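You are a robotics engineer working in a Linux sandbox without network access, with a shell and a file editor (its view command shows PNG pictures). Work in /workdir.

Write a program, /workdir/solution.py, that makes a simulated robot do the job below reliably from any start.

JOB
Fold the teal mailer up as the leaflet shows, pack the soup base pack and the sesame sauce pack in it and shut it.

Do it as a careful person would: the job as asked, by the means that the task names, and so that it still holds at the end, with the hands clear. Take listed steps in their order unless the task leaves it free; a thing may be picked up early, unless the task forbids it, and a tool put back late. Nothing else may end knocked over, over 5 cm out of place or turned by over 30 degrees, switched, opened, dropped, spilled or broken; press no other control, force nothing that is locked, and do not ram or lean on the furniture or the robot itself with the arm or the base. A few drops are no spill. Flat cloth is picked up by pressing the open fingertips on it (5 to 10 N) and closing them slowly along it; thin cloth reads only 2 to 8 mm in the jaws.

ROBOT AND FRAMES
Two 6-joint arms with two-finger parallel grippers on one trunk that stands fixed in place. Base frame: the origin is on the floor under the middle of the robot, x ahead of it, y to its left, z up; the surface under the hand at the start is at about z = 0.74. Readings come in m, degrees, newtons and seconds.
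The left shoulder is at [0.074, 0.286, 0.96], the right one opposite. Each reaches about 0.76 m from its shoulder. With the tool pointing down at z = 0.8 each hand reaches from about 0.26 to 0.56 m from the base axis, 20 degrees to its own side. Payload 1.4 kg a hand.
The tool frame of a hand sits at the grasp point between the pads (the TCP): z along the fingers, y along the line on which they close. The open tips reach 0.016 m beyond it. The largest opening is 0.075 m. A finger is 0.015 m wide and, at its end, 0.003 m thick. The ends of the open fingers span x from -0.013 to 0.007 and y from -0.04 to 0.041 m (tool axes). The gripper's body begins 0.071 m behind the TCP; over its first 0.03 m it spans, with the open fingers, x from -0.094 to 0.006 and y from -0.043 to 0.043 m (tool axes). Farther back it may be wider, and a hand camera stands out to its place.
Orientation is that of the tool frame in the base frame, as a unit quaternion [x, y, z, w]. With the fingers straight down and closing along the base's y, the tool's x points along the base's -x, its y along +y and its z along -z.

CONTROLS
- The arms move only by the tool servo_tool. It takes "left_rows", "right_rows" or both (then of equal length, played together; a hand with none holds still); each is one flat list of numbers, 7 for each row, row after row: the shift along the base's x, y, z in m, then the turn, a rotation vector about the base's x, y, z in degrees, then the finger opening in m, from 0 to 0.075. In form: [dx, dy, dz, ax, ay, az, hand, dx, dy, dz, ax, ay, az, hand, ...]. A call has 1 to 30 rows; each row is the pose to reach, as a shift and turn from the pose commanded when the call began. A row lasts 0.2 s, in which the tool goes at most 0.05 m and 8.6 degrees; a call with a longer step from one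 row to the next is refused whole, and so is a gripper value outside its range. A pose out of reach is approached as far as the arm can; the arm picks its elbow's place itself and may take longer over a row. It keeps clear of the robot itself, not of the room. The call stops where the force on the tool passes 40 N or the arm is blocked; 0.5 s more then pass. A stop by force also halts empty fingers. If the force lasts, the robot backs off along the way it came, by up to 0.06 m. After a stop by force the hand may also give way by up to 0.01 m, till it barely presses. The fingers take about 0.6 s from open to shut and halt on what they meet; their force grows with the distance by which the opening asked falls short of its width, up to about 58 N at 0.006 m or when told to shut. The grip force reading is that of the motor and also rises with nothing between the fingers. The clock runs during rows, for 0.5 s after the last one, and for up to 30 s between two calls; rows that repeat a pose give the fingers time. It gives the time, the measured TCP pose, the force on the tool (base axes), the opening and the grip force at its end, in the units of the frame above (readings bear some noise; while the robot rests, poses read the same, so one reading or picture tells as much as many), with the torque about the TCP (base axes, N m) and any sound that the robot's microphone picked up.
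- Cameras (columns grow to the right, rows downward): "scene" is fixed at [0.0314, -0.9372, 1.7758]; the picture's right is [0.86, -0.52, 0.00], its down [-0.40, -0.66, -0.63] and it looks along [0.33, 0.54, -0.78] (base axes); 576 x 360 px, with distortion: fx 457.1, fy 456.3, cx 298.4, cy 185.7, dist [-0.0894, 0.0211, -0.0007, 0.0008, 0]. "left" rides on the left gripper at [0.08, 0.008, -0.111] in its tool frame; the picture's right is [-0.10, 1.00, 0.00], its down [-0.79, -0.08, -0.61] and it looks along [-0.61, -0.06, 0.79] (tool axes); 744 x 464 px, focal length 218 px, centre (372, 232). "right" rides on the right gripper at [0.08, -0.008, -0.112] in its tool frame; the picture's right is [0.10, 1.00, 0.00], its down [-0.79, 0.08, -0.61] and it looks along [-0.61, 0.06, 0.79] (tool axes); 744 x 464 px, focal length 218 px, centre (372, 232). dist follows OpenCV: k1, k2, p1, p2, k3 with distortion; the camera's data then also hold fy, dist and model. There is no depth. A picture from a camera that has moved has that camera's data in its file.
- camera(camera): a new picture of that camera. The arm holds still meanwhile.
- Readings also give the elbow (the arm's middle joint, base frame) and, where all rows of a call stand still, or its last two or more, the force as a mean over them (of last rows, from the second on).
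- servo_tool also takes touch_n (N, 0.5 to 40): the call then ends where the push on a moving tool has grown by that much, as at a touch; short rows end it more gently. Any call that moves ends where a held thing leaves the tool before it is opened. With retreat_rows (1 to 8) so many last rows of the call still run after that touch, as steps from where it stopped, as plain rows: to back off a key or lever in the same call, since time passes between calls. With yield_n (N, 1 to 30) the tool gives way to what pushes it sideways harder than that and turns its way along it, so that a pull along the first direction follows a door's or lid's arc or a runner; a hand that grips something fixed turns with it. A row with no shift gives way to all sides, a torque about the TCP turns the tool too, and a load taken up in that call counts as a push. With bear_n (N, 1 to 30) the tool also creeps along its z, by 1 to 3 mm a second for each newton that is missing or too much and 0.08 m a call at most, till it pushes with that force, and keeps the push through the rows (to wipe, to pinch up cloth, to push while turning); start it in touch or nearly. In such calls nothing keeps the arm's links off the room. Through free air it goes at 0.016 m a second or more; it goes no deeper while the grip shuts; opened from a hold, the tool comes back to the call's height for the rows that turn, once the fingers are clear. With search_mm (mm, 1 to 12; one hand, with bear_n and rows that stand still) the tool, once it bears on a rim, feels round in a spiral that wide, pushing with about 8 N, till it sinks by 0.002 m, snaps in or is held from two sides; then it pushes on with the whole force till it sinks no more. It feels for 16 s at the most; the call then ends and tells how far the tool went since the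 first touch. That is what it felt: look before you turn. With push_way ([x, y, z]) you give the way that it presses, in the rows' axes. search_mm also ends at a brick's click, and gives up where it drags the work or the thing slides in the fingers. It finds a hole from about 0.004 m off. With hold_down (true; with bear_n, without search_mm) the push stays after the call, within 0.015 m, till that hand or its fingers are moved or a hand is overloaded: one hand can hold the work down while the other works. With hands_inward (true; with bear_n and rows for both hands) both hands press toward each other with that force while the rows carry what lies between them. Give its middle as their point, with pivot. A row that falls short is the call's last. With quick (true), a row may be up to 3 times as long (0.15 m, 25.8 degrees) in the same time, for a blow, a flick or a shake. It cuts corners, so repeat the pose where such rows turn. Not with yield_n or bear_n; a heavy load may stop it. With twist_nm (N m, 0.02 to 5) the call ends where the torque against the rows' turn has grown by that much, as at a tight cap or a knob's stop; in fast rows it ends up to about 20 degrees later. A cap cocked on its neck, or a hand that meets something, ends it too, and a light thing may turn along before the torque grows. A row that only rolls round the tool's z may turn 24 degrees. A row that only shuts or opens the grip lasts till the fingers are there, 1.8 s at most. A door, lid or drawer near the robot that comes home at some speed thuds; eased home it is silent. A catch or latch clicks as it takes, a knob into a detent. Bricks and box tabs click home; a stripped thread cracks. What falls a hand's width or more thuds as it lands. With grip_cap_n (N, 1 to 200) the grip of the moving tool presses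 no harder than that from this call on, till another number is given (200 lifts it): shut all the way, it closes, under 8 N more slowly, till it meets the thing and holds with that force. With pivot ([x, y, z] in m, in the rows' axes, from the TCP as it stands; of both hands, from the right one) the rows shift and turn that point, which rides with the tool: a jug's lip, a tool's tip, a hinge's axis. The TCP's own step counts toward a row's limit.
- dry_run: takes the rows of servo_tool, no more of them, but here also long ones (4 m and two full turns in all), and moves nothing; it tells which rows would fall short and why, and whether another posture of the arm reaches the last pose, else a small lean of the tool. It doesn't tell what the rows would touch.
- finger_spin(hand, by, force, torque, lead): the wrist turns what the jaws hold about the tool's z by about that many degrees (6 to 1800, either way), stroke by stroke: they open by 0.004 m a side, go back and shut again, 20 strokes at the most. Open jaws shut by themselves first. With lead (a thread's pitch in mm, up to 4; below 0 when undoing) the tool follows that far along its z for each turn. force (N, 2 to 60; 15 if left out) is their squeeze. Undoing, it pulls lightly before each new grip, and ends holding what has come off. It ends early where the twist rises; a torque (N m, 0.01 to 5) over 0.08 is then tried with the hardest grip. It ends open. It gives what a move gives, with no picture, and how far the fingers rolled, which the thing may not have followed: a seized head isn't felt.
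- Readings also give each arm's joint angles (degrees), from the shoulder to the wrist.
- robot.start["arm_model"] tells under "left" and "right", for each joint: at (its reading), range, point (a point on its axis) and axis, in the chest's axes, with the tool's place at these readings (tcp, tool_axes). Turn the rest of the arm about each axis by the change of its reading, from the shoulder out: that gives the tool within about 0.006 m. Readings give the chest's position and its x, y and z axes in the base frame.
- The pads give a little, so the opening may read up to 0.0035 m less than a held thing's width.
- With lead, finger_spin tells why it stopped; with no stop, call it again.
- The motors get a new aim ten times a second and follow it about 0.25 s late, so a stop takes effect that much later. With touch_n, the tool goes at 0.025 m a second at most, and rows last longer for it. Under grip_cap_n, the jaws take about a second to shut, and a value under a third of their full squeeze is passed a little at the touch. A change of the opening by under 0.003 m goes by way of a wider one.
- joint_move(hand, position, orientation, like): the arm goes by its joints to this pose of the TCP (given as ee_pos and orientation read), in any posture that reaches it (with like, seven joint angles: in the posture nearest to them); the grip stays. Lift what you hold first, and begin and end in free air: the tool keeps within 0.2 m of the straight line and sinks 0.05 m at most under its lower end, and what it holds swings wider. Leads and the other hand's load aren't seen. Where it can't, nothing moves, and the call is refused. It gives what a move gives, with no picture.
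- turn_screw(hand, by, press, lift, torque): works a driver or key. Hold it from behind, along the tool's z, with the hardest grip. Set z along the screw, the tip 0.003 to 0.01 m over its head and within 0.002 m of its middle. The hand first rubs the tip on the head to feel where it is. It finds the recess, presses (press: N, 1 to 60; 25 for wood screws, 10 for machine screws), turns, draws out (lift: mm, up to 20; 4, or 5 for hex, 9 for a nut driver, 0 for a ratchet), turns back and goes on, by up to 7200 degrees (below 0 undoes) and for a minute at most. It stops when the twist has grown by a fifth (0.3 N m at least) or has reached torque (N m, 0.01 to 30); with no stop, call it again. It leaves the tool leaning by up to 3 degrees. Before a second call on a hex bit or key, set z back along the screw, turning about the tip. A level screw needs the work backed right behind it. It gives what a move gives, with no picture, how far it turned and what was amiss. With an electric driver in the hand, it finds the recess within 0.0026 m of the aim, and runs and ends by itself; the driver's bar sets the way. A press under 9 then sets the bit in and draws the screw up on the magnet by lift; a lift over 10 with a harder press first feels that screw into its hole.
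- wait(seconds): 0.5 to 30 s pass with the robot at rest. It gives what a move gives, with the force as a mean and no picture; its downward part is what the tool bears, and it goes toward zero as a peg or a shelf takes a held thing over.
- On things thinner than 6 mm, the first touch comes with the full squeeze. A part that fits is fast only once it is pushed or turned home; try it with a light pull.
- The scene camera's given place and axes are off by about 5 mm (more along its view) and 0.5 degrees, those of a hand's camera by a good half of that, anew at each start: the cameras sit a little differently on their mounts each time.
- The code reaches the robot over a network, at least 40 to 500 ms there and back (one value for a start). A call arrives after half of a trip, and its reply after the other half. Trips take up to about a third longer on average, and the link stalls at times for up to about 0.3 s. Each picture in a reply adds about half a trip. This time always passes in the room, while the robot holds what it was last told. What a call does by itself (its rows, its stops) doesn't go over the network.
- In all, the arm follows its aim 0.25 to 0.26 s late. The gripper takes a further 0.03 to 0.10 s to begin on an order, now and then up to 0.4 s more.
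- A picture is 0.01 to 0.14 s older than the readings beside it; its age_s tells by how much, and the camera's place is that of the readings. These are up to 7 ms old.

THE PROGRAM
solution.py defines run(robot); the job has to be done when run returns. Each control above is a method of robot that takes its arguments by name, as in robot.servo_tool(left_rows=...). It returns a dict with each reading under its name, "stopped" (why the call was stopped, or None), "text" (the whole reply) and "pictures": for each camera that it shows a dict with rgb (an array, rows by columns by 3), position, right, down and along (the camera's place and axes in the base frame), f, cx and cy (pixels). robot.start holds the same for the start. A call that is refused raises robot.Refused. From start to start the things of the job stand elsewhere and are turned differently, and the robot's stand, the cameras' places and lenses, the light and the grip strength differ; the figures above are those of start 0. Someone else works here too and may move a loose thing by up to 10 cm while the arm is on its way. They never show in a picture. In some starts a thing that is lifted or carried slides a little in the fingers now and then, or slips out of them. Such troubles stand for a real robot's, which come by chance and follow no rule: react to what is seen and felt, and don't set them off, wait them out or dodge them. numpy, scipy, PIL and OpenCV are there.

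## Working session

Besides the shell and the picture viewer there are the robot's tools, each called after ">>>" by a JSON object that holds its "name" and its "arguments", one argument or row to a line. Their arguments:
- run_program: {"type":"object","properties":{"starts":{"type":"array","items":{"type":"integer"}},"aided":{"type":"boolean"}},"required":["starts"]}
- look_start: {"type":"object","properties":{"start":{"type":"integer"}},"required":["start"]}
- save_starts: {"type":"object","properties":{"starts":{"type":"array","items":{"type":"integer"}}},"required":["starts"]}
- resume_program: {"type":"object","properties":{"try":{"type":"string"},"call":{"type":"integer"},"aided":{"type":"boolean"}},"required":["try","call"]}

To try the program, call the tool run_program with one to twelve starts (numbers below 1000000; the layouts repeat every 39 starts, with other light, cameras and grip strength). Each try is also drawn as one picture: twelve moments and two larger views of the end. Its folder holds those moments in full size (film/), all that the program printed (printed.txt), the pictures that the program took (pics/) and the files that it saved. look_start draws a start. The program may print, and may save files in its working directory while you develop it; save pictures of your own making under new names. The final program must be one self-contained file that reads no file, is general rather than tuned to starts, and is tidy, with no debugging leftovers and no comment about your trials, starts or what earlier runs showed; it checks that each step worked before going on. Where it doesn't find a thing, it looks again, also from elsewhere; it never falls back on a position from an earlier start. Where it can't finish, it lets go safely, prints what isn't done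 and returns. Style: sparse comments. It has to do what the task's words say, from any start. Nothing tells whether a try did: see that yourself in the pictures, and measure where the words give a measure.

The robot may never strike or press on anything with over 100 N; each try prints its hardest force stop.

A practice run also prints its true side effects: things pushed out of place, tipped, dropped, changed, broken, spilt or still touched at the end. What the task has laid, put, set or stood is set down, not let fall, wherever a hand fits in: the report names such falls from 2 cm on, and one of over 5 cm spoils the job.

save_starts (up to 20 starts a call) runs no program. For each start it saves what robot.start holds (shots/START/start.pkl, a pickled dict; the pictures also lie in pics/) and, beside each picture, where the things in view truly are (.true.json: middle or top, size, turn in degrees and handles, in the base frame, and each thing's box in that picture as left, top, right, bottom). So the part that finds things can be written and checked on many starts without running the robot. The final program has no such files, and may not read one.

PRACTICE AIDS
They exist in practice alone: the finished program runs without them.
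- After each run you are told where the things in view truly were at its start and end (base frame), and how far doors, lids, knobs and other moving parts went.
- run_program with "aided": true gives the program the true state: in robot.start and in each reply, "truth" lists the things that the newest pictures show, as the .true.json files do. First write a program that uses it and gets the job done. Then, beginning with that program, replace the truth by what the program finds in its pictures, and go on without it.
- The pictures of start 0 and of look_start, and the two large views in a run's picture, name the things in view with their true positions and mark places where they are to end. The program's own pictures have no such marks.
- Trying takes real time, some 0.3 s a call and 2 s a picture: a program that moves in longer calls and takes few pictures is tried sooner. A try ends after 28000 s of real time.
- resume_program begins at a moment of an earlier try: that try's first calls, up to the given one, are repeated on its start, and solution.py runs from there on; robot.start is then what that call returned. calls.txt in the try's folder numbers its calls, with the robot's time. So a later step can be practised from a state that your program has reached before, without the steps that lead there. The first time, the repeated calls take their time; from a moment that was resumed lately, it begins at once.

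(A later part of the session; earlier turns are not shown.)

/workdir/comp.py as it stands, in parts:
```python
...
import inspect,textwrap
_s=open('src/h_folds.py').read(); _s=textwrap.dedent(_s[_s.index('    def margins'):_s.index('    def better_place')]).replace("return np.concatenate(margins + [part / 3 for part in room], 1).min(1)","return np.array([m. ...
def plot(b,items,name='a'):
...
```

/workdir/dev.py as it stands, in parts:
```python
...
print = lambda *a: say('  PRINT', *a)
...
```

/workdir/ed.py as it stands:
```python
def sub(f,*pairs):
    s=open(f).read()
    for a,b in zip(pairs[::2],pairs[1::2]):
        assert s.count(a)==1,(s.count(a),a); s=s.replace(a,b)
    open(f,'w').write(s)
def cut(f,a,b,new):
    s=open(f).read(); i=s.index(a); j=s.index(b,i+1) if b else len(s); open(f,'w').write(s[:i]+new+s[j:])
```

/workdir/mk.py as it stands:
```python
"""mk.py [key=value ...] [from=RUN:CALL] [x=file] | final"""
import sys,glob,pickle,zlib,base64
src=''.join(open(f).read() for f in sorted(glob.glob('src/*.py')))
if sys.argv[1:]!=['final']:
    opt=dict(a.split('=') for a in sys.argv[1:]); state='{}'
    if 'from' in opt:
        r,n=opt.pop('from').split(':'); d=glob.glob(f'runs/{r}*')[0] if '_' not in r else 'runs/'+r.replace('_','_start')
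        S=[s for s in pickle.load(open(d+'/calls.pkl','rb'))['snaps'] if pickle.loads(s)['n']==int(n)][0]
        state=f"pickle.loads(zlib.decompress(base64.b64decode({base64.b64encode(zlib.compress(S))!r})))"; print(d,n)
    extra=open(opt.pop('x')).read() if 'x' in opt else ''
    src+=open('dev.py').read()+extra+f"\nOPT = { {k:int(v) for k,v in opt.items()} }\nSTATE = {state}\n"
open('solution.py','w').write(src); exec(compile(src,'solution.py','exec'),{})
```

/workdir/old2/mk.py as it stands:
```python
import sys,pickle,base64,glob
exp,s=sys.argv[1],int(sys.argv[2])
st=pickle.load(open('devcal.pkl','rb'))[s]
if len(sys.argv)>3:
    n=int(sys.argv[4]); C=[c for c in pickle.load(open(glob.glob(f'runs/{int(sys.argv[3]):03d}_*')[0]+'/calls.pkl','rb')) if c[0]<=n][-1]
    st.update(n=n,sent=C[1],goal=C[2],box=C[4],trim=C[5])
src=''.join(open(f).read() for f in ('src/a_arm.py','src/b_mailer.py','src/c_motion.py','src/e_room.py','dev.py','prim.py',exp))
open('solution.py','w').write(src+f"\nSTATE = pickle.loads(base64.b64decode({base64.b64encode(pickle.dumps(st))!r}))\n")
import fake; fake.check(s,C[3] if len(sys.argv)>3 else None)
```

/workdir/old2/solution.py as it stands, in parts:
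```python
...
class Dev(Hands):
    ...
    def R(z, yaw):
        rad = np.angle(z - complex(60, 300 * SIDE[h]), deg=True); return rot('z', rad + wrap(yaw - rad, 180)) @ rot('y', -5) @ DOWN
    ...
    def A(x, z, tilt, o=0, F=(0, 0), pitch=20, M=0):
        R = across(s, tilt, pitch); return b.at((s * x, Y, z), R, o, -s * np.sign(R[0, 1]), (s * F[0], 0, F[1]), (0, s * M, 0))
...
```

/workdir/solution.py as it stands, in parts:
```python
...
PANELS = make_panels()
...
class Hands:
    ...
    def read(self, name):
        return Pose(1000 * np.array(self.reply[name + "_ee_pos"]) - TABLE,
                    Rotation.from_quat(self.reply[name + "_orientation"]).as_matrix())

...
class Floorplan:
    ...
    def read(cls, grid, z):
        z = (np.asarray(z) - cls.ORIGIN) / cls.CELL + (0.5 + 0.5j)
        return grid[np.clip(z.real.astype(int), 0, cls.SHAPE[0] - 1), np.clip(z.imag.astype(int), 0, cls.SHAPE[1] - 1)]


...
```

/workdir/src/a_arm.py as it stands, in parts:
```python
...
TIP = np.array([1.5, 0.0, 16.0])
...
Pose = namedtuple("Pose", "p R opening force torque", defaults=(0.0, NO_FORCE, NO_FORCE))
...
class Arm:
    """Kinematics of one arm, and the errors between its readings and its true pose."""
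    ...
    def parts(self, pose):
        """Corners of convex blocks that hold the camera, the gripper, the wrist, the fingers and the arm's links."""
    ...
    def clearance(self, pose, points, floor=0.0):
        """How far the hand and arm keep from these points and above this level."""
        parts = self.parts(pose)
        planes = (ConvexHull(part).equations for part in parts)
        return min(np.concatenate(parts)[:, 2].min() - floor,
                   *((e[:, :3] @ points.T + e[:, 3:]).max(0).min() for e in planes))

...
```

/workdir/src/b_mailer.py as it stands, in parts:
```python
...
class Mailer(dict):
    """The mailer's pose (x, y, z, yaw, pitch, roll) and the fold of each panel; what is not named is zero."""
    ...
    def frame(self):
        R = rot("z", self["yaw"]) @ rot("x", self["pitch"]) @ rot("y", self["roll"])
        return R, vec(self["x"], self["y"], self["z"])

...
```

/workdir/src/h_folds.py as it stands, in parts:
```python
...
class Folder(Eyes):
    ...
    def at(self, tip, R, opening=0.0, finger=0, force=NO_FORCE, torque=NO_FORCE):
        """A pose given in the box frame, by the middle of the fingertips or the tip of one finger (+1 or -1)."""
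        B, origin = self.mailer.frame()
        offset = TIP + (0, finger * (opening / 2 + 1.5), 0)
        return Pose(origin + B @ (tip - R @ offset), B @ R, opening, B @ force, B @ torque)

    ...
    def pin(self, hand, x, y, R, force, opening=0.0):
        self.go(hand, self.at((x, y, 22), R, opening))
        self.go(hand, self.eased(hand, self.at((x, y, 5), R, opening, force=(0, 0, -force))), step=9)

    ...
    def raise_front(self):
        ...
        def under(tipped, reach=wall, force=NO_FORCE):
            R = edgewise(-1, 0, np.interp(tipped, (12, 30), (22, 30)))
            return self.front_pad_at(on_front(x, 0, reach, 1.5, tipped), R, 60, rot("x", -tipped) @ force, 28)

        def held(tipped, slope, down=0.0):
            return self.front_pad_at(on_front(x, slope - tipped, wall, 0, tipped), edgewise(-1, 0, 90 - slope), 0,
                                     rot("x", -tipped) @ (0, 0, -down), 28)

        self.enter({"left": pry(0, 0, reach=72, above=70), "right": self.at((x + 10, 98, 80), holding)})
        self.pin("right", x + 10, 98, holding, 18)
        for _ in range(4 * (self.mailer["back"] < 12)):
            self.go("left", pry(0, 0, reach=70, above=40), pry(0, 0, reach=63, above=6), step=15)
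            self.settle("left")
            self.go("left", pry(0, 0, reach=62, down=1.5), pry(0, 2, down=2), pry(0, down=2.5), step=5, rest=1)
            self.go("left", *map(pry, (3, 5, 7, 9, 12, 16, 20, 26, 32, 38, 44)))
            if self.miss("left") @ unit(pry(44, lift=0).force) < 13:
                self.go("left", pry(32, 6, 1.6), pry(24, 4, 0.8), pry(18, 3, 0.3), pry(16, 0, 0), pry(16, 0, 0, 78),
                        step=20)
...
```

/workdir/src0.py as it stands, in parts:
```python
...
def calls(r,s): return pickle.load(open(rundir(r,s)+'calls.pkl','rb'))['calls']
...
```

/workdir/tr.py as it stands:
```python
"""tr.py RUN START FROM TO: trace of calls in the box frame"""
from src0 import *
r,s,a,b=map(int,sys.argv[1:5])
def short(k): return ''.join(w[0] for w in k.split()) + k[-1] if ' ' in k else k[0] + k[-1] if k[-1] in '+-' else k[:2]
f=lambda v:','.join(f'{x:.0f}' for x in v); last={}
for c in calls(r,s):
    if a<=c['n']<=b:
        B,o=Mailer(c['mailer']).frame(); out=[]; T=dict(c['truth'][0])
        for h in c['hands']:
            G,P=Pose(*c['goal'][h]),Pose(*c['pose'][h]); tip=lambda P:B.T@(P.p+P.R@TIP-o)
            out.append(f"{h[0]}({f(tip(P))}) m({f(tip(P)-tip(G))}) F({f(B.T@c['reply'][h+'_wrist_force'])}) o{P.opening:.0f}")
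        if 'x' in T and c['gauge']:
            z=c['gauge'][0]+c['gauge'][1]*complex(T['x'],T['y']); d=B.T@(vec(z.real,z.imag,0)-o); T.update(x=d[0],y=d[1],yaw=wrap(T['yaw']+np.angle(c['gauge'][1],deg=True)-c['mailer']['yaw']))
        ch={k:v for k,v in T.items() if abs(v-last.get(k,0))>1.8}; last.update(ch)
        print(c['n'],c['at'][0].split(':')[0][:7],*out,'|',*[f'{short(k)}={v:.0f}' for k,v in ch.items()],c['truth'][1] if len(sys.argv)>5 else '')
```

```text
truly, parts that move: teal mailer back wall turns from 90 (shut) to 0 (open) degrees: -0 at the start, -0.1 to 91.3 on the way, 91.3 at the end; teal mailer right back ear turns from 90 (shut) to 0 (open) degrees: 0 at the start, -1.1 to 142.2 on the way, 89.5 at the end; teal mailer left inner wall turns from 90 (shut) to 0 (open) degrees: -0 at the start, -0 to 109.5 on the way, 99.4 at the end; teal mailer right outer wall turns from 90 (shut) to 0 (open) degrees: -0 at the start, -0 to 90.4 on the way, 89.6 at the end; teal mailer left wall top turns from 90 (shut) to 0 (open) degrees: -0 at the start, -0.2 to 96.7 on the way, 79.8 at the end; teal mailer right wall top turns from 90 (shut) to 0 (open) degrees: -0 at the start, -0 to 96.9 on the way, 79.9 at the end; teal mailer lid turns from 90 (shut) to 0 (open) degrees: -0 at the start, -2.1 to 91.4 on the way, 91.4 at the end; teal mailer right lid wing turns from 90 (shut) to 0 (open) degrees: 0 at the start, 0 to 150.5 on the way, 89 at the end
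The mailer is folded, packed and shut.

start 233: the program ran to its end; ended at 1161 s after 586 calls; force stops 0; side effects: none; picture: runs/082_start233/film.png
truly, at the start (base frame, m): teal mailer middle [0.376, -0.141, 0.741], turned -92.0 degrees; soup base pack middle [0.367, 0.159, 0.748], turned 19.0 degrees; teal mailer inside top [0.38, -0.141, 0.743], turned -92.0 degrees; sesame sauce pack middle [0.517, 0.159, 0.748], turned 48.0 degrees; teal mailer front wall middle [0.295, -0.137, 0.741], turned to 0.0 degrees (shut 90.0, open 0.0); teal mailer right front ear middle [0.292, -0.245, 0.741], turned to -0.0 degrees (shut 90.0, open 0.0); teal mailer left front ear middle [0.301, -0.03, 0.741], turned to -0.0 degrees (shut 90.0, open 0.0); teal mailer right outer wall middle [0.371, -0.259, 0.741], turned to -0.0 degrees (shut 90.0, open 0.0); teal mailer left outer wall middle [0.381, -0.023, 0.741], turned to -0.0 degrees (shut 90.0, open 0.0); teal mailer right wall top middle [0.37, -0.291, 0.741], turned to -0.0 degrees (shut 90.0, open 0.0); teal mailer back wall middle [0.457, -0.144, 0.741], turned to -0.0 degrees (shut 90.0, open 0.0); teal mailer left wall top middle [0.382, 0.01, 0.741], turned to -0.0 degrees (shut 90.0, open 0.0); teal mailer right back ear middle [0.451, -0.251, 0.741], turned to 0.0 degrees (shut 90.0, open 0.0); teal mailer right inner wall middle [0.368, -0.323, 0.741], turned to -0.0 degrees (shut 90.0, open 0.0); teal mailer left back ear middle [0.46, -0.036, 0.741], turned to 0.0 degrees (shut 90.0, open 0.0); teal mailer left inner wall middle [0.383, 0.042, 0.741], turned to -0.0 degrees (shut 90.0, open 0.0)
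truly, at the end (base frame, m): teal mailer middle [0.418, -0.048, 0.741], turned -97.0 degrees; teal mailer right wall top middle [0.407, -0.133, 0.801], turned to 79.6 degrees (shut 90.0, open 0.0); teal mailer left wall top middle [0.428, 0.036, 0.8], turned to 91.0 degrees (shut 90.0, open 0.0); teal mailer right front ear middle [0.375, -0.129, 0.772], turned to 89.4 degrees (shut 90.0, open 0.0); teal mailer left front ear middle [0.396, 0.04, 0.772], turned to 89.4 degrees (shut 90.0, open 0.0); teal mailer right lid wing middle [0.409, -0.125, 0.777], turned to 90.5 degrees (shut 90.0, open 0.0); teal mailer right inner wall middle [0.407, -0.129, 0.773], turned to 99.6 degrees (shut 90.0, open 0.0); teal mailer right outer wall middle [0.406, -0.136, 0.771], turned to 89.6 degrees (shut 90.0, open 0.0); teal mailer left lid wing middle [0.428, 0.028, 0.777], turned to 89.0 degrees (shut 90.0, open 0.0); teal mailer left outer wall middle [0.429, 0.039, 0.771], turned to 89.5 degrees (shut 90.0, open 0.0); teal mailer left inner wall middle [0.428, 0.032, 0.772], turned to 88.3 degrees (shut 90.0, open 0.0); teal mailer lid middle [0.418, -0.049, 0.798], turned to 91.4 degrees (shut 90.0, open 0.0); teal mailer front wall middle [0.363, -0.042, 0.771], turned to 83.8 degrees (shut 90.0, open 0.0); teal mailer tuck flap middle [0.369, -0.042, 0.77], turned to 88.1 degrees (shut 90.0, open 0.0); teal mailer back wall middle [0.468, -0.055, 0.771], turned to 91.3 degrees (shut 90.0, open 0.0); leaflet middle [0.796, 0.05, 0.873], turned -89.0 degrees
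truly, parts that move: teal mailer front wall turns from 90 (shut) to 0 (open) degrees: 0 at the start, 0 to 141.5 on the way, 83.8 at the end; teal mailer right front ear turns from 90 (shut) to 0 (open) degrees: -0 at the start, -10.5 to 148.5 on the way, 89.4 at the end; teal mailer left front ear turns from 90 (shut) to 0 (open) degrees: -0 at the start, -10.5 to 147.7 on the way, 89.4 at the end; teal mailer right outer wall turns from 90 (shut) to 0 (open) degrees: -0 at the start, -0 to 90.4 on the way, 89.6 at the end; teal mailer left outer wall turns from 90 (shut) to 0 (open) degrees: -0 at the start, -0.2 to 90.4 on the way, 89.5 at the end; teal mailer right wall top turns from 90 (shut) to 0 (open) degrees: -0 at the start, -0.1 to 95.7 on the way, 79.6 at the end; teal mailer back wall turns from 90 (shut) to 0 (open) degrees: -0 at the start, -0 to 91.3 on the way, 91.3 at the end; teal mailer left wall top turns from 90 (shut) to 0 (open) degrees: -0 at the start, -0.1 to 93.2 on the way, 91 at the end
The mailer is folded, packed and shut.
```

View /workdir/runs/082_start212/film.png

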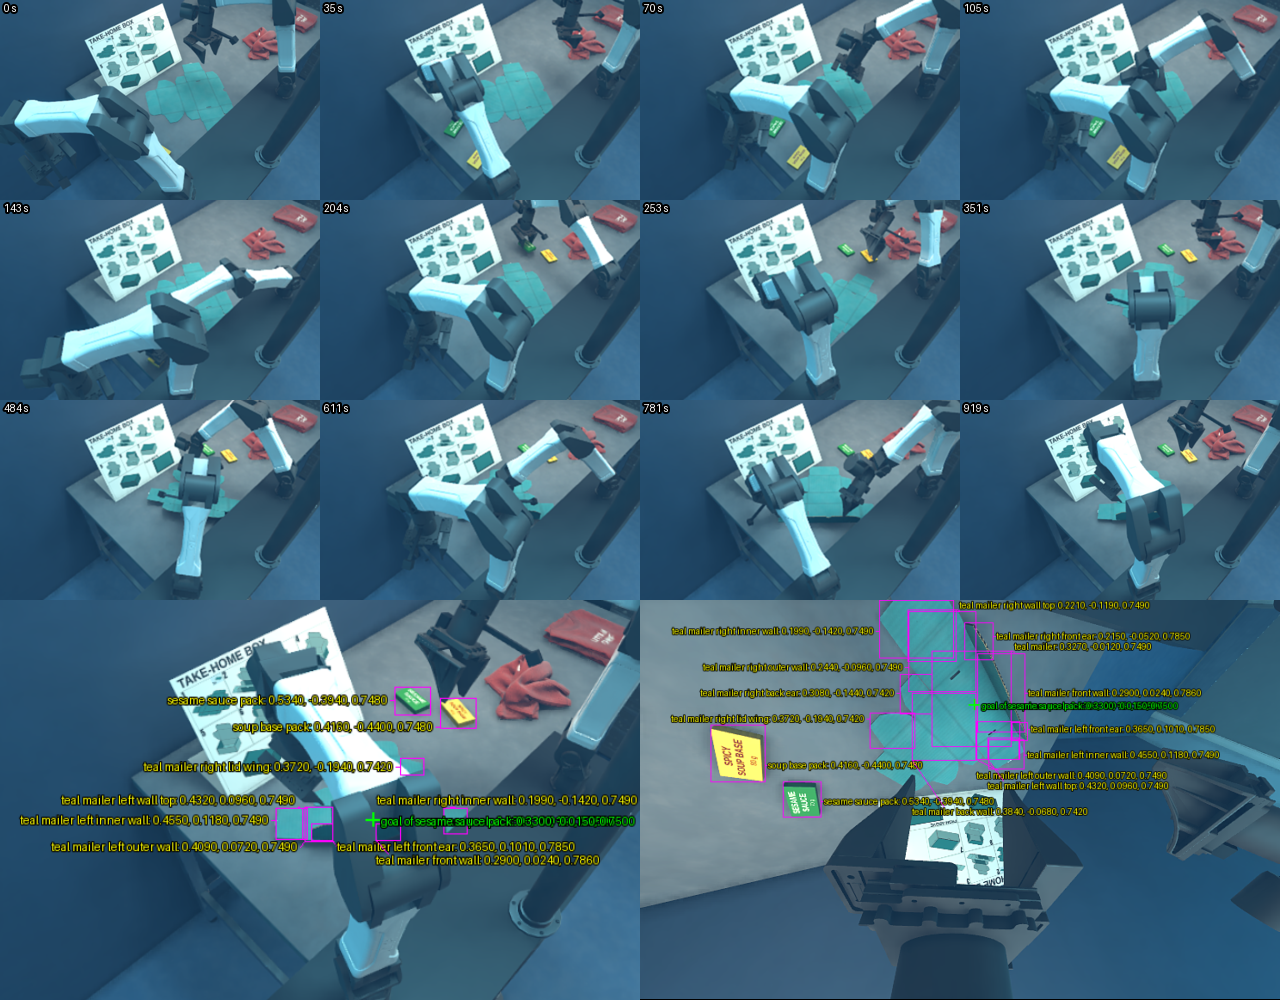

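```bash
cd /workdir; d=runs/082_start212; ls $d $d/film; cat $d/printed.txt; awk '{printf "%s:%s%s ", $1,$2,substr($4,1,1)}' $d/calls.txt | cut -c1-20000 | tr ' ' '\n' | sed -n '200,345p' | tr '\n' ' '; ls $d/pics | grep png | tr '\n' ' ' | tail -c 900
```

```text
runs/082_start212:
calls.txt
film
film.png
pics
printed.txt
solution.py

runs/082_start212/film:
00_0s.png
01_35s.png
02_70s.png
03_105s.png
04_143s.png
05_204s.png
06_253s.png
07_351s.png
08_484s.png
09_611s.png
10_781s.png
11_919s.png
Not done: could not raise the back wall (it did not work in several tries); the steps after that are left undone too.
200:334.5w 201:334.7c 202:335.0c 203:341.1s 204:342.3w 205:342.5c 206:345.3s 207:346.5w 208:346.7c 209:349.7s 210:350.9w 211:351.1c 212:353.0s 213:354.2w 214:354.4c 215:357.9s 216:359.1w 217:359.3c 218:362.1s 219:363.3w 220:363.5c 221:367.4s 222:368.5w 223:368.7c 224:371.5s 225:372.7w 226:372.9c 227:376.9s 228:378.1w 229:378.3c 230:380.5s 231:381.7w 232:381.9c 233:386.2s 234:389.9s 235:391.2w 236:391.4c 237:394.1s 238:395.3w 239:395.6c 240:398.1s 241:399.3w 242:399.5c 243:401.3s 244:402.5w 245:402.7c 246:406.9s 247:408.1w 248:408.3c 249:412.3s 250:413.5w 251:413.7c 252:416.1s 253:417.3w 254:417.5c 255:420.9s 256:422.1w 257:422.3c 258:425.3s 259:426.5w 260:426.7c 261:429.1s 262:430.3w 263:430.5c 264:435.1s 265:439.6s 266:440.8w 267:441.0c 268:441.3c 269:443.4s 270:444.6w 271:444.8c 272:445.1c 273:450.5s 274:451.6s 275:454.1s 276:456.1s 277:457.0s 278:457.9s 279:458.8s 280:462.2s 281:466.2s 282:467.7s 283:470.0s 284:470.9s 285:471.9s 286:475.2s 287:479.1s 288:481.5s 289:483.9s 290:487.5s 291:488.6s 292:490.3s 293:493.1s 294:495.6s 295:500.0s 296:520.7w 297:522.8s 298:524.5s 299:525.7s 300:530.9s 301:532.1w 302:532.3c 303:532.6c 304:534.7s 305:535.9w 306:536.1c 307:536.4c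 308:543.3s 309:545.5s 310:546.4s 311:547.3s 312:549.3s 313:550.4s 314:554.6s 315:580.2w 316:582.4s 317:584.5s 318:586.0s 319:589.4s 320:590.6w 321:590.8c 322:591.2c 323:593.3s 324:594.5w 325:594.7c 326:595.0c 327:601.6s 328:603.4s 329:604.3s 330:606.2s 331:607.3s 332:609.1s 333:610.9s 334:612.2s 335:615.8s 336:617.0w 337:617.2c 338:617.5c 339:619.6s 340:620.8w 341:621.0c 342:621.3c 343:628.4s 344:629.5s 345:631.8s ight.png 203_left.png 204_right.png 213_left.png 214_right.png 223_left.png 224_right.png 233_left.png 234_right.png 238_left.png 239_right.png 242_left.png 245_left.png 249_left.png 252_left.png 255_left.png 258_left.png 261_left.png 265_left.png 268_left.png 271_left.png 276_right.png 279_right.png 282_right.png 285_right.png 288_right.png 292_right.png 295_right.png 298_right.png 301_right.png 304_right.png 309_left.png 310_right.png 313_left.png 314_right.png 347_left.png 348_right.png 351_left.png 352_right.png 368_left.png 369_right.png 372_left.png 373_right.png 385_left.png 386_right.png 389_left.png 390_right.png 402_left.png 403_right.png 406_left.png 407_right.png 419_left.png 420_right.png 423_left.png 424_right.png 436_left.png 437_right.png 440_left.png 441_right.png 453_left.png 454_right.png 457_left.png 458_right.png 470_left.png 471_right.png 474_left.png 475_right.png 
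```

```bash
cd /workdir; python3 - <<'E'
import cv2,numpy as np
d='runs/082_start212/pics/'
ims=[cv2.resize(cv2.imread(d+n+'.png')[::-1,::-1],None,fx=.6,fy=.6) for n in ('309_left','313_left','314_right','347_left','351_left','352_right')]
cv2.imwrite('v/a.png',np.vstack([np.hstack(ims[:3]),np.hstack(ims[3:])]))
E
python3 tr.py 79 123 279 301 | cut -c1-180; grep -h "fr=[4-7][0-9] ba=" runs/07[3-9]*/log.txt | grep -o " ba=[0-9]*" | sort | uniq -c | tr '\n' ' '
```

```text
280 enter l(-53,-91,76) m(-0,-0,2) F(-0,-1,-0) o66 r(-36,98,80) m(-1,0,0) F(2,-0,0) o0 | 
281 pin r(-37,99,22) m(-2,1,0) F(2,-1,2) o0 | 
282 pin r(-26,97,4) m(9,-1,-1) F(-0,1,19) o0 | 
283 raise_f l(-53,-83,11) m(0,-1,1) F(-1,-3,1) o66 | 
284 settle l(-53,-80,11) m(-0,2,1) F(-0,-1,0) o66 | 
285 settle l(-53,-80,11) m(-0,2,1) F(-0,0,0) o66 | 
286 settle l(-53,-84,8) m(-1,-2,-2) F(0,1,1) o66 | 
287 raise_f l(-51,-79,3) m(2,-1,-1) F(0,-4,3) o66 | 
288 raise_f l(-46,-20,124) m(1,13,2) F(-1,2,0) o66 | ti=48 fl=48 ba=48 fr=6 
289 raise_f l(-45,-92,52) m(2,-2,-3) F(-0,4,-0) o66 | ti=19 fl=19 ba=18 fr=1 
290 raise_f l(-43,-60,24) m(2,8,5) F(0,-4,0) o60 | ti=16 fl=16 ba=16 
291 raise_f l(-43,6,128) m(2,-4,-3) F(1,-5,-1) o60 | ti=57 fl=57 ba=56 fr=4 
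292 raise_f l(-43,-7,120) m(2,-3,-2) F(1,-3,-0) o2 | ti=63 fl=63 ba=63 fr=2 
293 pinch l(-43,-7,121) m(2,-2,-1) F(0,-2,1) o2 | 
294 rise r(-31,99,32) m(4,1,-3) F(-3,2,-1) o0 | y=14 ti=58 fl=58 fr=5 ba=53 li=4 
295 raise_f r(201,149,110) m(1,-1,-0) F(-3,3,0) o0 | 
296 raise_f l(-43,-44,31) m(2,-1,1) F(-1,6,3) o2 | y=0 ti=0 fl=0 fr=104 ba=29 li=0 
298 raise_f l(-43,-63,29) m(2,1,-0) F(-0,4,0) o2 | x=-3 fr=65 
299 raise_f l(-44,-64,28) m(1,0,-1) F(-0,0,0) o40 | fr=61 
300 raise_f l(-46,-86,78) m(-1,1,-0) F(1,4,-2) o40 | 
301 enter l(-111,-154,150) m(-0,2,-0) F(0,0,1) o73 r(141,129,149) m(1,-0,-1) F(0,-1,0) o75 | 
      2  ba=23       3  ba=24       2  ba=25      17  ba=26      33  ba=27      30  ba=28       3  ba=29       3  ba=64      10  ba=65      18  ba=66      10  ba=67       3  ba=68       4  ba=69       7  ba=70      10  ba=71       1  ba=72       4  ba=79      23  ba=80      16  ba=81       2  ba=82 
```

View /workdir/v/a.png

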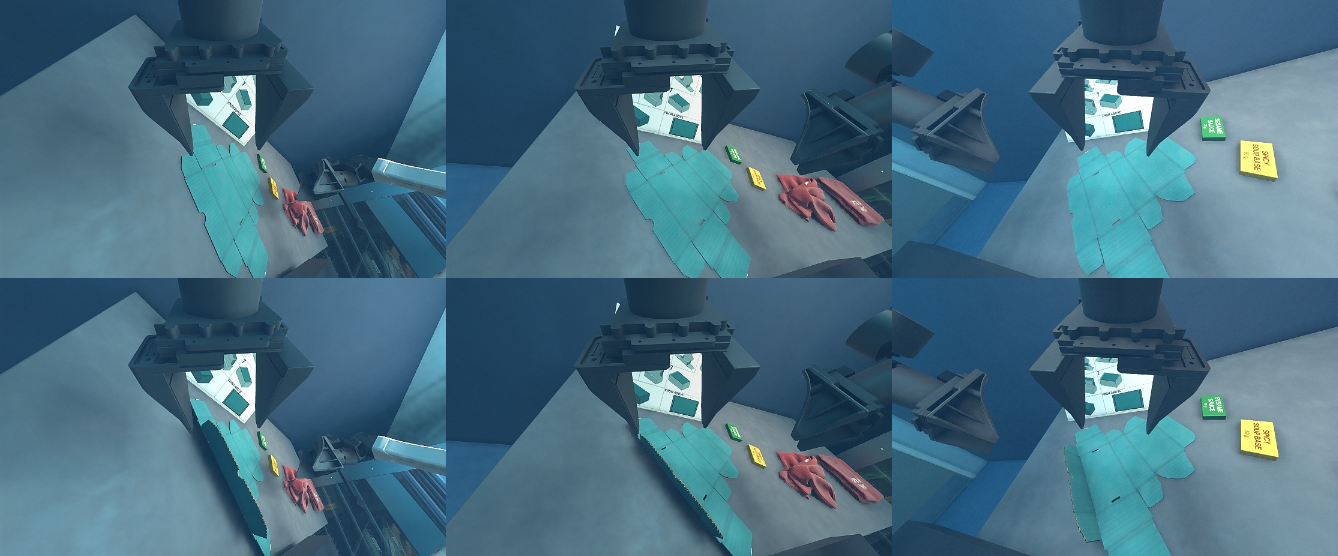

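```bash
cd /workdir; cat dry.py fake.py | head -120; python3 - <<'E'
from src0 import *
for r in (77,79):
  for d in sorted(glob.glob(f'runs/{r:03d}_*')):
    s=int(d.split('start')[1])
    try: C=calls(r,s)
    except Exception: continue
    L=[c for c in C if any(a.startswith('raise_front') for a in c['at'])]
    out=[]; A=Arm('left')
    for c in L:
        T=c['truth'][0]
        if 'x' not in T: continue
        z=c['gauge'][0]+c['gauge'][1]*complex(T['x'],T['y']); B,o=Mailer(x=z.real,y=z.imag,yaw=T['yaw']+np.angle(c['gauge'][1],deg=True)).frame()
        P=Pose(*c['pose']['right']); tip=B.T@(P.p+P.R@TIP-o)
        if tip[2]<12:
            pts=np.concatenate([np.concatenate([np.linspace(a,b,12) for a in p for b in p]) for p in Arm('right').parts(P)[:5]])
            out.append(f"y{tip[1]:.0f} b{T.get('back',0):.0f} l{T.get('lid',0):.0f} c{A.clearance(Pose(*c['pose']['left']),pts,-999):.0f}")
    print(r,s,len(L),' | '.join(out[:1]+out[-6:-5]+out[-3:-1]))
E
```

```text
"""Kinematic dry run with perfect vision, with an audit of transit moves."""
from src0 import *
import os
old=open('old2/dev.py').read(); exec(old[old.index('def cloud'):old.index('def audit')]+old[old.index('def balls'):old.index('def mark')]+old[old.index('def panel_gap'):])
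from scipy.spatial.distance import cdist
class R0:
    class Refused(Exception): pass
    start=start(0)
class Dry(Job):
    audit=True
    def __init__(s): Job.__init__(s,R0); s.low={}; s.rows_=0; s.ncalls=0
    def send(s,batch,options):
        f=sys._getframe(1); chain=[]
        while f and len(chain)<2:
            if f.f_code.co_name not in ('move','go','grip','carry'): chain.append(f.f_code.co_name)
            f=f.f_back
        n=len(next(iter(batch.values()))); s.rows_+=n; s.ncalls+=1; s.heard='click'
        key=s.undone[:14]+':'+'<'.join(chain)
        def low(k,v,lim):
            if v<lim: L=s.low.setdefault(key,{}); L[k]=min(L.get(k,999),round(v))
        for i in range(n):
            for h in batch: s.sent[h],s.goal[h]=batch[h][i]
            if not s.audit: continue
            K={h:balls(s.arms[h],s.arms[h].solve(*s.goal[h][:2]),s.goal[h].opening) for h in SIDE}; B,o=s.mailer.frame()
            for h in batch:
                X,r=K[h]; low(h[0]+'slack',s.arms[h].slack(s.arms[h].aim(s.goal[h])),1); low(h[0]+'x',(X[:,0]-r)[X[:,2]-r<135].min(initial=999),178)
                if chain[0] in ('enter','park','survey','pack_in','pick') and s.mailer['front']:
                    for k,v in panel_gap((X-o)@B,s.mailer,PANELS,r).items(): low(h[0]+':'+k,v,14)
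            (X,r),(Y,t)=K.values(); low('gap',(cdist(X,Y)-r[:,None]-t).min(),16)
        return True
    def settle(s,h): pass
    def anchor(s,h): pass
    def miss(s,h): return np.zeros(3)
    def wait(s,t): pass
    def opening(s,h): return {'seat_tab':8,'carry':52}.get(sys._getframe(1).f_code.co_name,2)
    def view(s,h): return None
    def calibrate(s): s.rounds.append(0)
    def back_off(s): raise
def simulate(b,first=1,last=None):
    b.tracker.fit=lambda v,m,r,wide:(m,1)
    def find_pack(views,name,base=0):
        L=sys._getframe(1).f_locals
        if base: return Pack(b.mailer.place()[0],0),name not in b.packs or abs(b.packs[name].place-b.mailer.place()[0])<1
        return L.get('expected') or L.get('place') or raked[name],True
    raked={}; ev=[]; sys.modules["src0"].find_pack=find_pack; sys.modules["src0"].pack_end=lambda *a:45
    for n in 'pick put_down rake shove'.split():
        def w(*a,n=n):
            if n=='rake': p=b.packs[a[0]]; raked[a[0]]=p._replace(place=p.place-90*spin(b.bearing('left' if p.place.imag>0 else 'right',p.place)))
            ev.append({'pick':lambda:f' {a[1].hand[0]}{a[1].tilt}','put_down':lambda:f'>{a[1].place:.0f}','rake':lambda:' RAKE','shove':lambda:'.'}[n]()); return getattr(Job,n)(b,*a)
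        setattr(b,n,w)
    def bp(fold,ideal):
        R=Rehearsal(b,fold,ideal); p=Rehearsal.better_place(R,b.mailer.place()); m=lambda p:R.margins(np.array([p[0]]),np.array([p[1]]))[0]
        if 'bring' not in b.undone or not p or not ev[-1]=='.': ev.append(f' [{m(b.mailer.place()):.0f}'+(f'>{m(p):.0f}@{p[0]:.0f},{p[1]:.0f}]' if p else ']'))
        return p
    b.better_place=bp; b.park(*SIDE); b.low={}
    try:
        for st in b.steps()[first:last]: st()
    except Failed as e: ev.append(f' FAILED {b.undone} {e}')
    return ''.join(ev)
def setup(s):
    b=Dry(); b.rounds=[0]; T=truth(s%39); new=[d for d in sorted(glob.glob('runs/*')) if int(d[5:8])>=72 and int(d.split('start')[1])%39==s and os.path.exists(d+'/log.txt') and 'calib' in open(d+'/log.txt').read()[:22]]
    if new:
        D=pickle.load(open(new[-1]+'/log.pkl','rb')); k=D['looks'][0]['pics'][-1]+1; L=D['log'][k:k+5]; views=list(map(view_of,L)); b.mailer=Mailer(D['looks'][0]['fit'])
        for h in SIDE: b.arms[h].errors=L[0][5][h]
    else:
        d=f'runs/070_start{s}/'; L=pickle.load(open(d+'log.pkl','rb')); C=pickle.load(open(d+'cal.pkl','rb')); b.mailer=Mailer(C['mailer'])
        for h in SIDE: b.arms[h].errors=C['errors'][h]
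        views=[mkview(b.arms,l[1],l[2],l[3]) for l in L[-5:]]
    b.table=Floorplan(views,b.mailer)
    b.packs={n:Pack(complex(*T[n]['centre'][:2])*1000,T[n]['yaw']) for n in PACK_IS_YELLOW}
    return b
if __name__=='__main__':
  for s in map(int,sys.argv[2:]):
    b=setup(s); t=time.time(); print(s,simulate(b,1,int(sys.argv[1])),b.ncalls,b.rows_,round(time.time()-t))
    for k,v in b.low.items(): print('   ',k,*[f'{a}={c}' for a,c in v.items()])
import pickle,os,glob,numpy as np,runpy
from scipy.spatial.transform import Rotation as Ro
def check(s,first=None):
    os.makedirs('/tmp/fk',exist_ok=True); os.chdir('/tmp/fk')
    if os.path.exists('log.txt'): os.remove('log.txt')
    G=runpy.run_path('/workdir/solution.py')
    S=pickle.load(open(f'/workdir/shots/{s}/start.pkl','rb'))
    class Fake:
        fake=True
        class Refused(Exception): pass
        def __init__(f):
            f.start=dict(S); f.start.update(first or {}); f.start['text']=''; f.start['stopped']=None; f.r=dict(f.start); f.cmd={}
            for h in ('left','right'):
                f.cmd[h]=G['STATE']['sent'][h] if 'sent' in G['STATE'] else (1000*np.array(f.r[h+'_ee_pos'])-G['TABLE'],Ro.from_quat(f.r[h+'_orientation']).as_matrix())
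        def servo_tool(f,**k):
            f.r=dict(f.r)
            for h in ('left','right'):
                if h+'_rows' not in k: continue
                w=np.array(k[h+'_rows']).reshape(-1,7); p,R=f.cmd[h]
                Rs=Ro.from_rotvec(np.r_[[[0,0,0]],w[:,3:6]],degrees=True)
                assert np.degrees((Rs[1:]*Rs[:-1].inv()).magnitude()).max()<8.6 and np.linalg.norm(np.diff(np.r_[[[0,0,0]],w[:,:3]],axis=0),axis=1).max()<0.05,'step too long'
                p,R=p+1000*w[-1,:3],Rs[-1].as_matrix()@R; f.cmd[h]=p,R
                f.r.update({h+'_ee_pos':(p+G['TABLE'])/1000,h+'_orientation':Ro.from_matrix(R).as_quat(),h+'_opening':w[-1,6],h+'_joint angles':np.insert(G['Arm'](h).solve(p,R),2,0)})
            return f.r
        def wait(f,**k): return f.r
        def camera(f,camera): return {'pictures':{camera:S['pictures'][camera]},'truth':f.r.get('truth')}
    G['run'](Fake())
    t=open('log.txt').read() if os.path.exists('log.txt') else ''
    os.chdir('/workdir')
    print(''.join(l+'\n' for l in t.split('\n') if l.startswith('~')),end='')
    print(t[t.index('EXC'):] if 'EXC' in t else 'fake ok')
77 115 19 y99 b0 l0 c94 | y98 b48 l1 c52 | y98 b54 l3 c40 | y98 b60 l3 c61
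77 45 18 y98 b0 l0 c94 | y98 b49 l1 c50 | y98 b56 l1 c39 | y98 b63 l2 c60
77 61 26 y102 b-0 l0 c97 | y100 b48 l1 c51 | y100 b55 l2 c40 | y101 b61 l3 c61
77 62 25 y99 b0 l0 c95 | y99 b48 l1 c51 | y99 b55 l3 c40 | y99 b61 l3 c60
77 63 20 y98 b0 l0 c94 | y98 b48 l1 c52 | y97 b56 l2 c39 | y97 b62 l2 c59
77 67 25 y99 b0 l0 c93 | y98 b47 l1 c51 | y97 b55 l1 c39 | y98 b62 l2 c59
77 68 24 y103 b-0 l0 c97 | y102 b41 l6 c53 | y103 b48 l8 c41 | y102 b55 l8 c61
77 70 19 y99 b0 l0 c96 | y100 b45 l1 c57 | y100 b54 l3 c40 | y100 b60 l3 c61
77 71 24 y100 b0 l0 c94 | y98 b49 l1 c51 | y99 b56 l1 c40 | y99 b63 l2 c59
77 73 20 y97 b0 l0 c92 | y97 b47 l1 c51 | y97 b56 l1 c41 | y97 b62 l1 c62
77 94 23 y100 b0 l0 c95 | y100 b49 l1 c51 | y99 b55 l2 c40 | y100 b62 l2 c60
77 95 25 y99 b-0 l0 c93 | y97 b48 l1 c51 | y97 b56 l1 c40 | y97 b63 l2 c59
79 117 18 y95 b0 l0 c91 | y96 b46 l1 c53 | y95 b57 l1 c38 | y95 b64 l1 c58
79 120 25 y98 b-0 l0 c95 | y98 b47 l1 c52 | y98 b56 l1 c40 | y98 b63 l1 c60
79 123 20 y97 b0 l0 c94 | y97 b48 l1 c52 | y97 b56 l1 c40 | y97 b63 l1 c61
79 126 18 y98 b0 l0 c93 | y97 b48 l1 c50 | y98 b57 l1 c38 | y97 b64 l1 c58
79 128 24 y100 b-0 l0 c94 | y99 b48 l1 c52 | y99 b54 l2 c42 | y99 b62 l2 c61
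79 131 18 y97 b0 l0 c92 | y95 b48 l1 c51 | y96 b57 l1 c39 | y96 b64 l1 c59
79 132 18 y98 b0 l0 c92 | y98 b47 l1 c51 | y98 b55 l2 c39 | y98 b62 l2 c59
79 138 26 y97 b-0 l0 c94 | y97 b46 l1 c53 | y97 b57 l1 c40 | y97 b63 l1 c60
79 144 24 y98 b0 l0 c95 | y99 b49 l1 c51 | y99 b56 l2 c39 | y99 b64 l2 c59
79 146 21 y99 b-0 l0 c96 | y99 b48 l1 c52 | y99 b56 l1 c41 | y98 b62 l1 c61
79 150 18 y99 b-0 l0 c94 | y98 b48 l1 c52 | y98 b55 l2 c41 | y98 b61 l2 c60
79 155 25 y98 b0 l0 c94 | y98 b47 l1 c52 | y98 b55 l2 c40 | y98 b62 l2 c61
```

```bash
cd /workdir; python3 - <<'E'
from ed import *
sub('src/h_folds.py',"self.at((x + 10, 98, 80), holding)","self.at((x + 10, 91, 80), holding)","""self.pin("right", x + 10, 98, holding, 18)""","""self.pin("right", x + 10, 91, holding, 18)""")
E
cat > near.py <<'E'
"""near.py THRESH RUNS: outliers of the true folds after each call site"""
from src0 import *
import collections
D=collections.defaultdict(list); th=float(sys.argv[1])
for r in map(int,sys.argv[2:]):
  for d in sorted(glob.glob(f'runs/{r:03d}_*')):
    s=int(d.split('start')[1])
    try: C=calls(r,s)
    except Exception: continue
    src=open(d+'/solution.py').read().split('\n')
    marks=[(int(m[1]),m[2]+(m[3] if m[3] in('1','-1') else '')) for l in open(d+'/log.txt') if (m:=re.match(r'(\d+) t\d+ (\w+) ?(\S*)',l))]
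    last={}
    for c in C:
        n0,step=[m for m in marks if m[0]<c['n']][-1] if c['n']>marks[0][0] else (0,'')
        if not step.startswith(('raise','crease','fold','roll','bend','shut')) or n0!=min(m[0] for m in marks if m[1]==step): continue
        f,l=c['at'][0].split(':')
        if f in('enter','settle','pin','rise','insist') or c['reply']['stopped']: continue
        last[step,src[int(l)-1].strip()[5:58]]=(r,s,c['n'],c['truth'][0])
    for k,v in last.items(): D[k].append(v)
def short(k): return ''.join(w[0] for w in k.split()) + k[-1] if ' ' in k else k[0] + k[-1] if k[-1] in '+-' else k[:2]
for k,L in D.items():
    if len(L)<10: continue
    out=[]
    for name in list(PANELS)[1:]+['tilt']:
        v=np.array([T.get(name,np.nan) for *_,T in L],float)
        if np.isnan(v).all(): continue
        med=np.nanmedian(v); bad=np.flatnonzero(np.abs(v-med)>th)
        if len(bad): out.append(f"{short(name)}~{med:.0f}:"+','.join(f"{v[i]:.0f}@{L[i][0]}/{L[i][1]}/{L[i][2]}" for i in bad[np.argsort(-np.abs(v[bad]-med))][:2])+(f'+{len(bad)-2}' if len(bad)>2 else ''))
    if out: print(k[0],k[1],len(L),'|',*out)
E
python3 near.py 11 76 77 79 2>/dev/null | cut -c1-230
```

```text
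raise_front go("left", held(50, 68), held(34, 74, 2), held(17, 84 34 | fr~109:94@76/58/221,94@79/138/242+2
raise_front go("left", self.on_wall(-1, -x, 0, 65, 85, 40)) 34 | ti~0:17@76/59/211
crease_front go(hand, pose(fold, 28, 28, tipped=tipped), step=12) 34 | ti~0:28@76/59/219,28@79/126/317+7
crease_front grip(hand, 0, rest=4) 34 | ti~0:28@76/59/222,28@79/126/319+7
crease_front go(HAND[s], pose(fold), pose(fold, opening=28), rest= 34 | ti~2:14@79/131/321
crease_front go(HAND[s], pose(fold, 105, 28)) 34 | ti~2:27@76/44/219,27@76/49/234+14
fold_ears1 go(hand, rear(55, 1), rear(40, 0), rear(40, 0, 20, 50 34 | ba~64:76@76/51/268
fold_ears1 go(hand, near(0, 0), *map(near, (15, 30, 45, 60, 66)) 34 | ba~64:76@76/51/269 fe+~90:29@77/68/386
fold_ears1 go(hand, near(50, 1), near(30, 0), near(20, 0), near( 34 | ba~64:76@76/51/270 fe+~45:22@77/68/387
fold_ears1 go(hand, both(20), both(40, 2), both(60, 3), both(80, 34 | fe+~148:22@77/68/388 be+~143:158@77/68/388
fold_ears1 go(hand, both(120, 1.5), both(90), self.at((s * 150,  34 | fe+~88:22@77/68/390
fold_ears-1 go(hand, rear(55, 1), rear(40, 0), rear(40, 0, 20, 50 33 | ba~63:75@76/57/260,75@77/71/359+1
fold_ears-1 go(hand, near(0, 0), *map(near, (15, 30, 45, 60, 66)) 33 | ba~63:75@76/57/261,75@77/71/360+1
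fold_ears-1 go(hand, near(50, 1), near(30, 0), near(20, 0), near( 33 | ba~63:75@76/57/262,75@77/71/361+1
roll_side1 go(hand, *(lead(90, rolled, 3.2) for rolled in (25, 4 33 | t+~53:66@79/117/396
roll_side1 go(holder, held(93), held(93, opening=30), rest=2) 33 | t+~56:69@79/117/397
roll_side1 go(holder, held(93, 110, 30), self.prop(-s, 115, 160) 33 | t+~57:69@79/117/398
roll_side1 go(HAND[s], prop(100, 200), prop(55, 160, 15), prop(5 33 | t+~58:70@79/117/399
roll_side1 go(hand, *(lead(90, rolled, 3) for rolled in (90, 100 33 | t+~96:77@76/59/316 i+~64:92@76/59/316
roll_side-1 go(hand, *(lead(90, rolled, 3) for rolled in (90, 100 33 | t-~97:75@77/61/400 i-~63:97@77/61/400
roll_side-1 grip(hand, 36 if home else 70, grip_cap_n=200) 33 | o-~90:57@76/49/352,57@76/57/322 t-~80:51@76/49/352,51@76/57/322 i-~99:30@76/57/322,31@76/49/352
roll_side-1 move({holder: way_out, hand: [self.at((s * 170, y, 13 33 | o-~90:50@76/49/354,50@76/57/324 t-~80:51@76/49/354,51@76/57/324 i-~99:30@76/57/324,31@76/49/354
bend_wing-1 go(hand, squeezed(138, 5.5), squeezed(153, 4), step=3 32 | w-~149:166@79/117/574
shut_lid go(hand, *map(swing, np.linspace(start, 58, 9)), step 32 | tu~110:85@79/131/613
shut_lid go(hand, *map(swing, (64, 70, 76)), step=4) 32 | tu~102:81@79/131/614,117@76/58/512
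shut_lid go(hand, fork(77, 19, 33, 35, 0.17), fork(80, 19, 33, 23 | tu~94:68@79/131/615
shut_lid go(hand, *(self.eased(hand, fork(91, 19, 33, -3, mome 23 | tu~88:44@79/131/616
shut_lid go(hand, fork(90, 19, 33, -3), fork(85, 19, 33, -3, a 23 | li~91:53@79/131/618 tu~88:58@79/131/618
roll_side1 go(HAND[s], prop(70), prop(80), prop(fold), step=15) 23 | t+~57:70@79/117/400
```

```bash
cd /workdir; python3 mk.py tries=3 limit=1700; python3 dry.py 7 17 2 | cut -c1-250
```

```text
17  r30>420-450j l8>380+0j r8>540-400j [-177>9@365-82j,-140]...... [7] [7] [10] [-1>9@375-22j,-137] 117 1011 12
2  r42>420-450j l-22>435+0j r8>320-535j [-61>11@375-22j,-134]... [9] [9] [13] [7] 91 774 8
```

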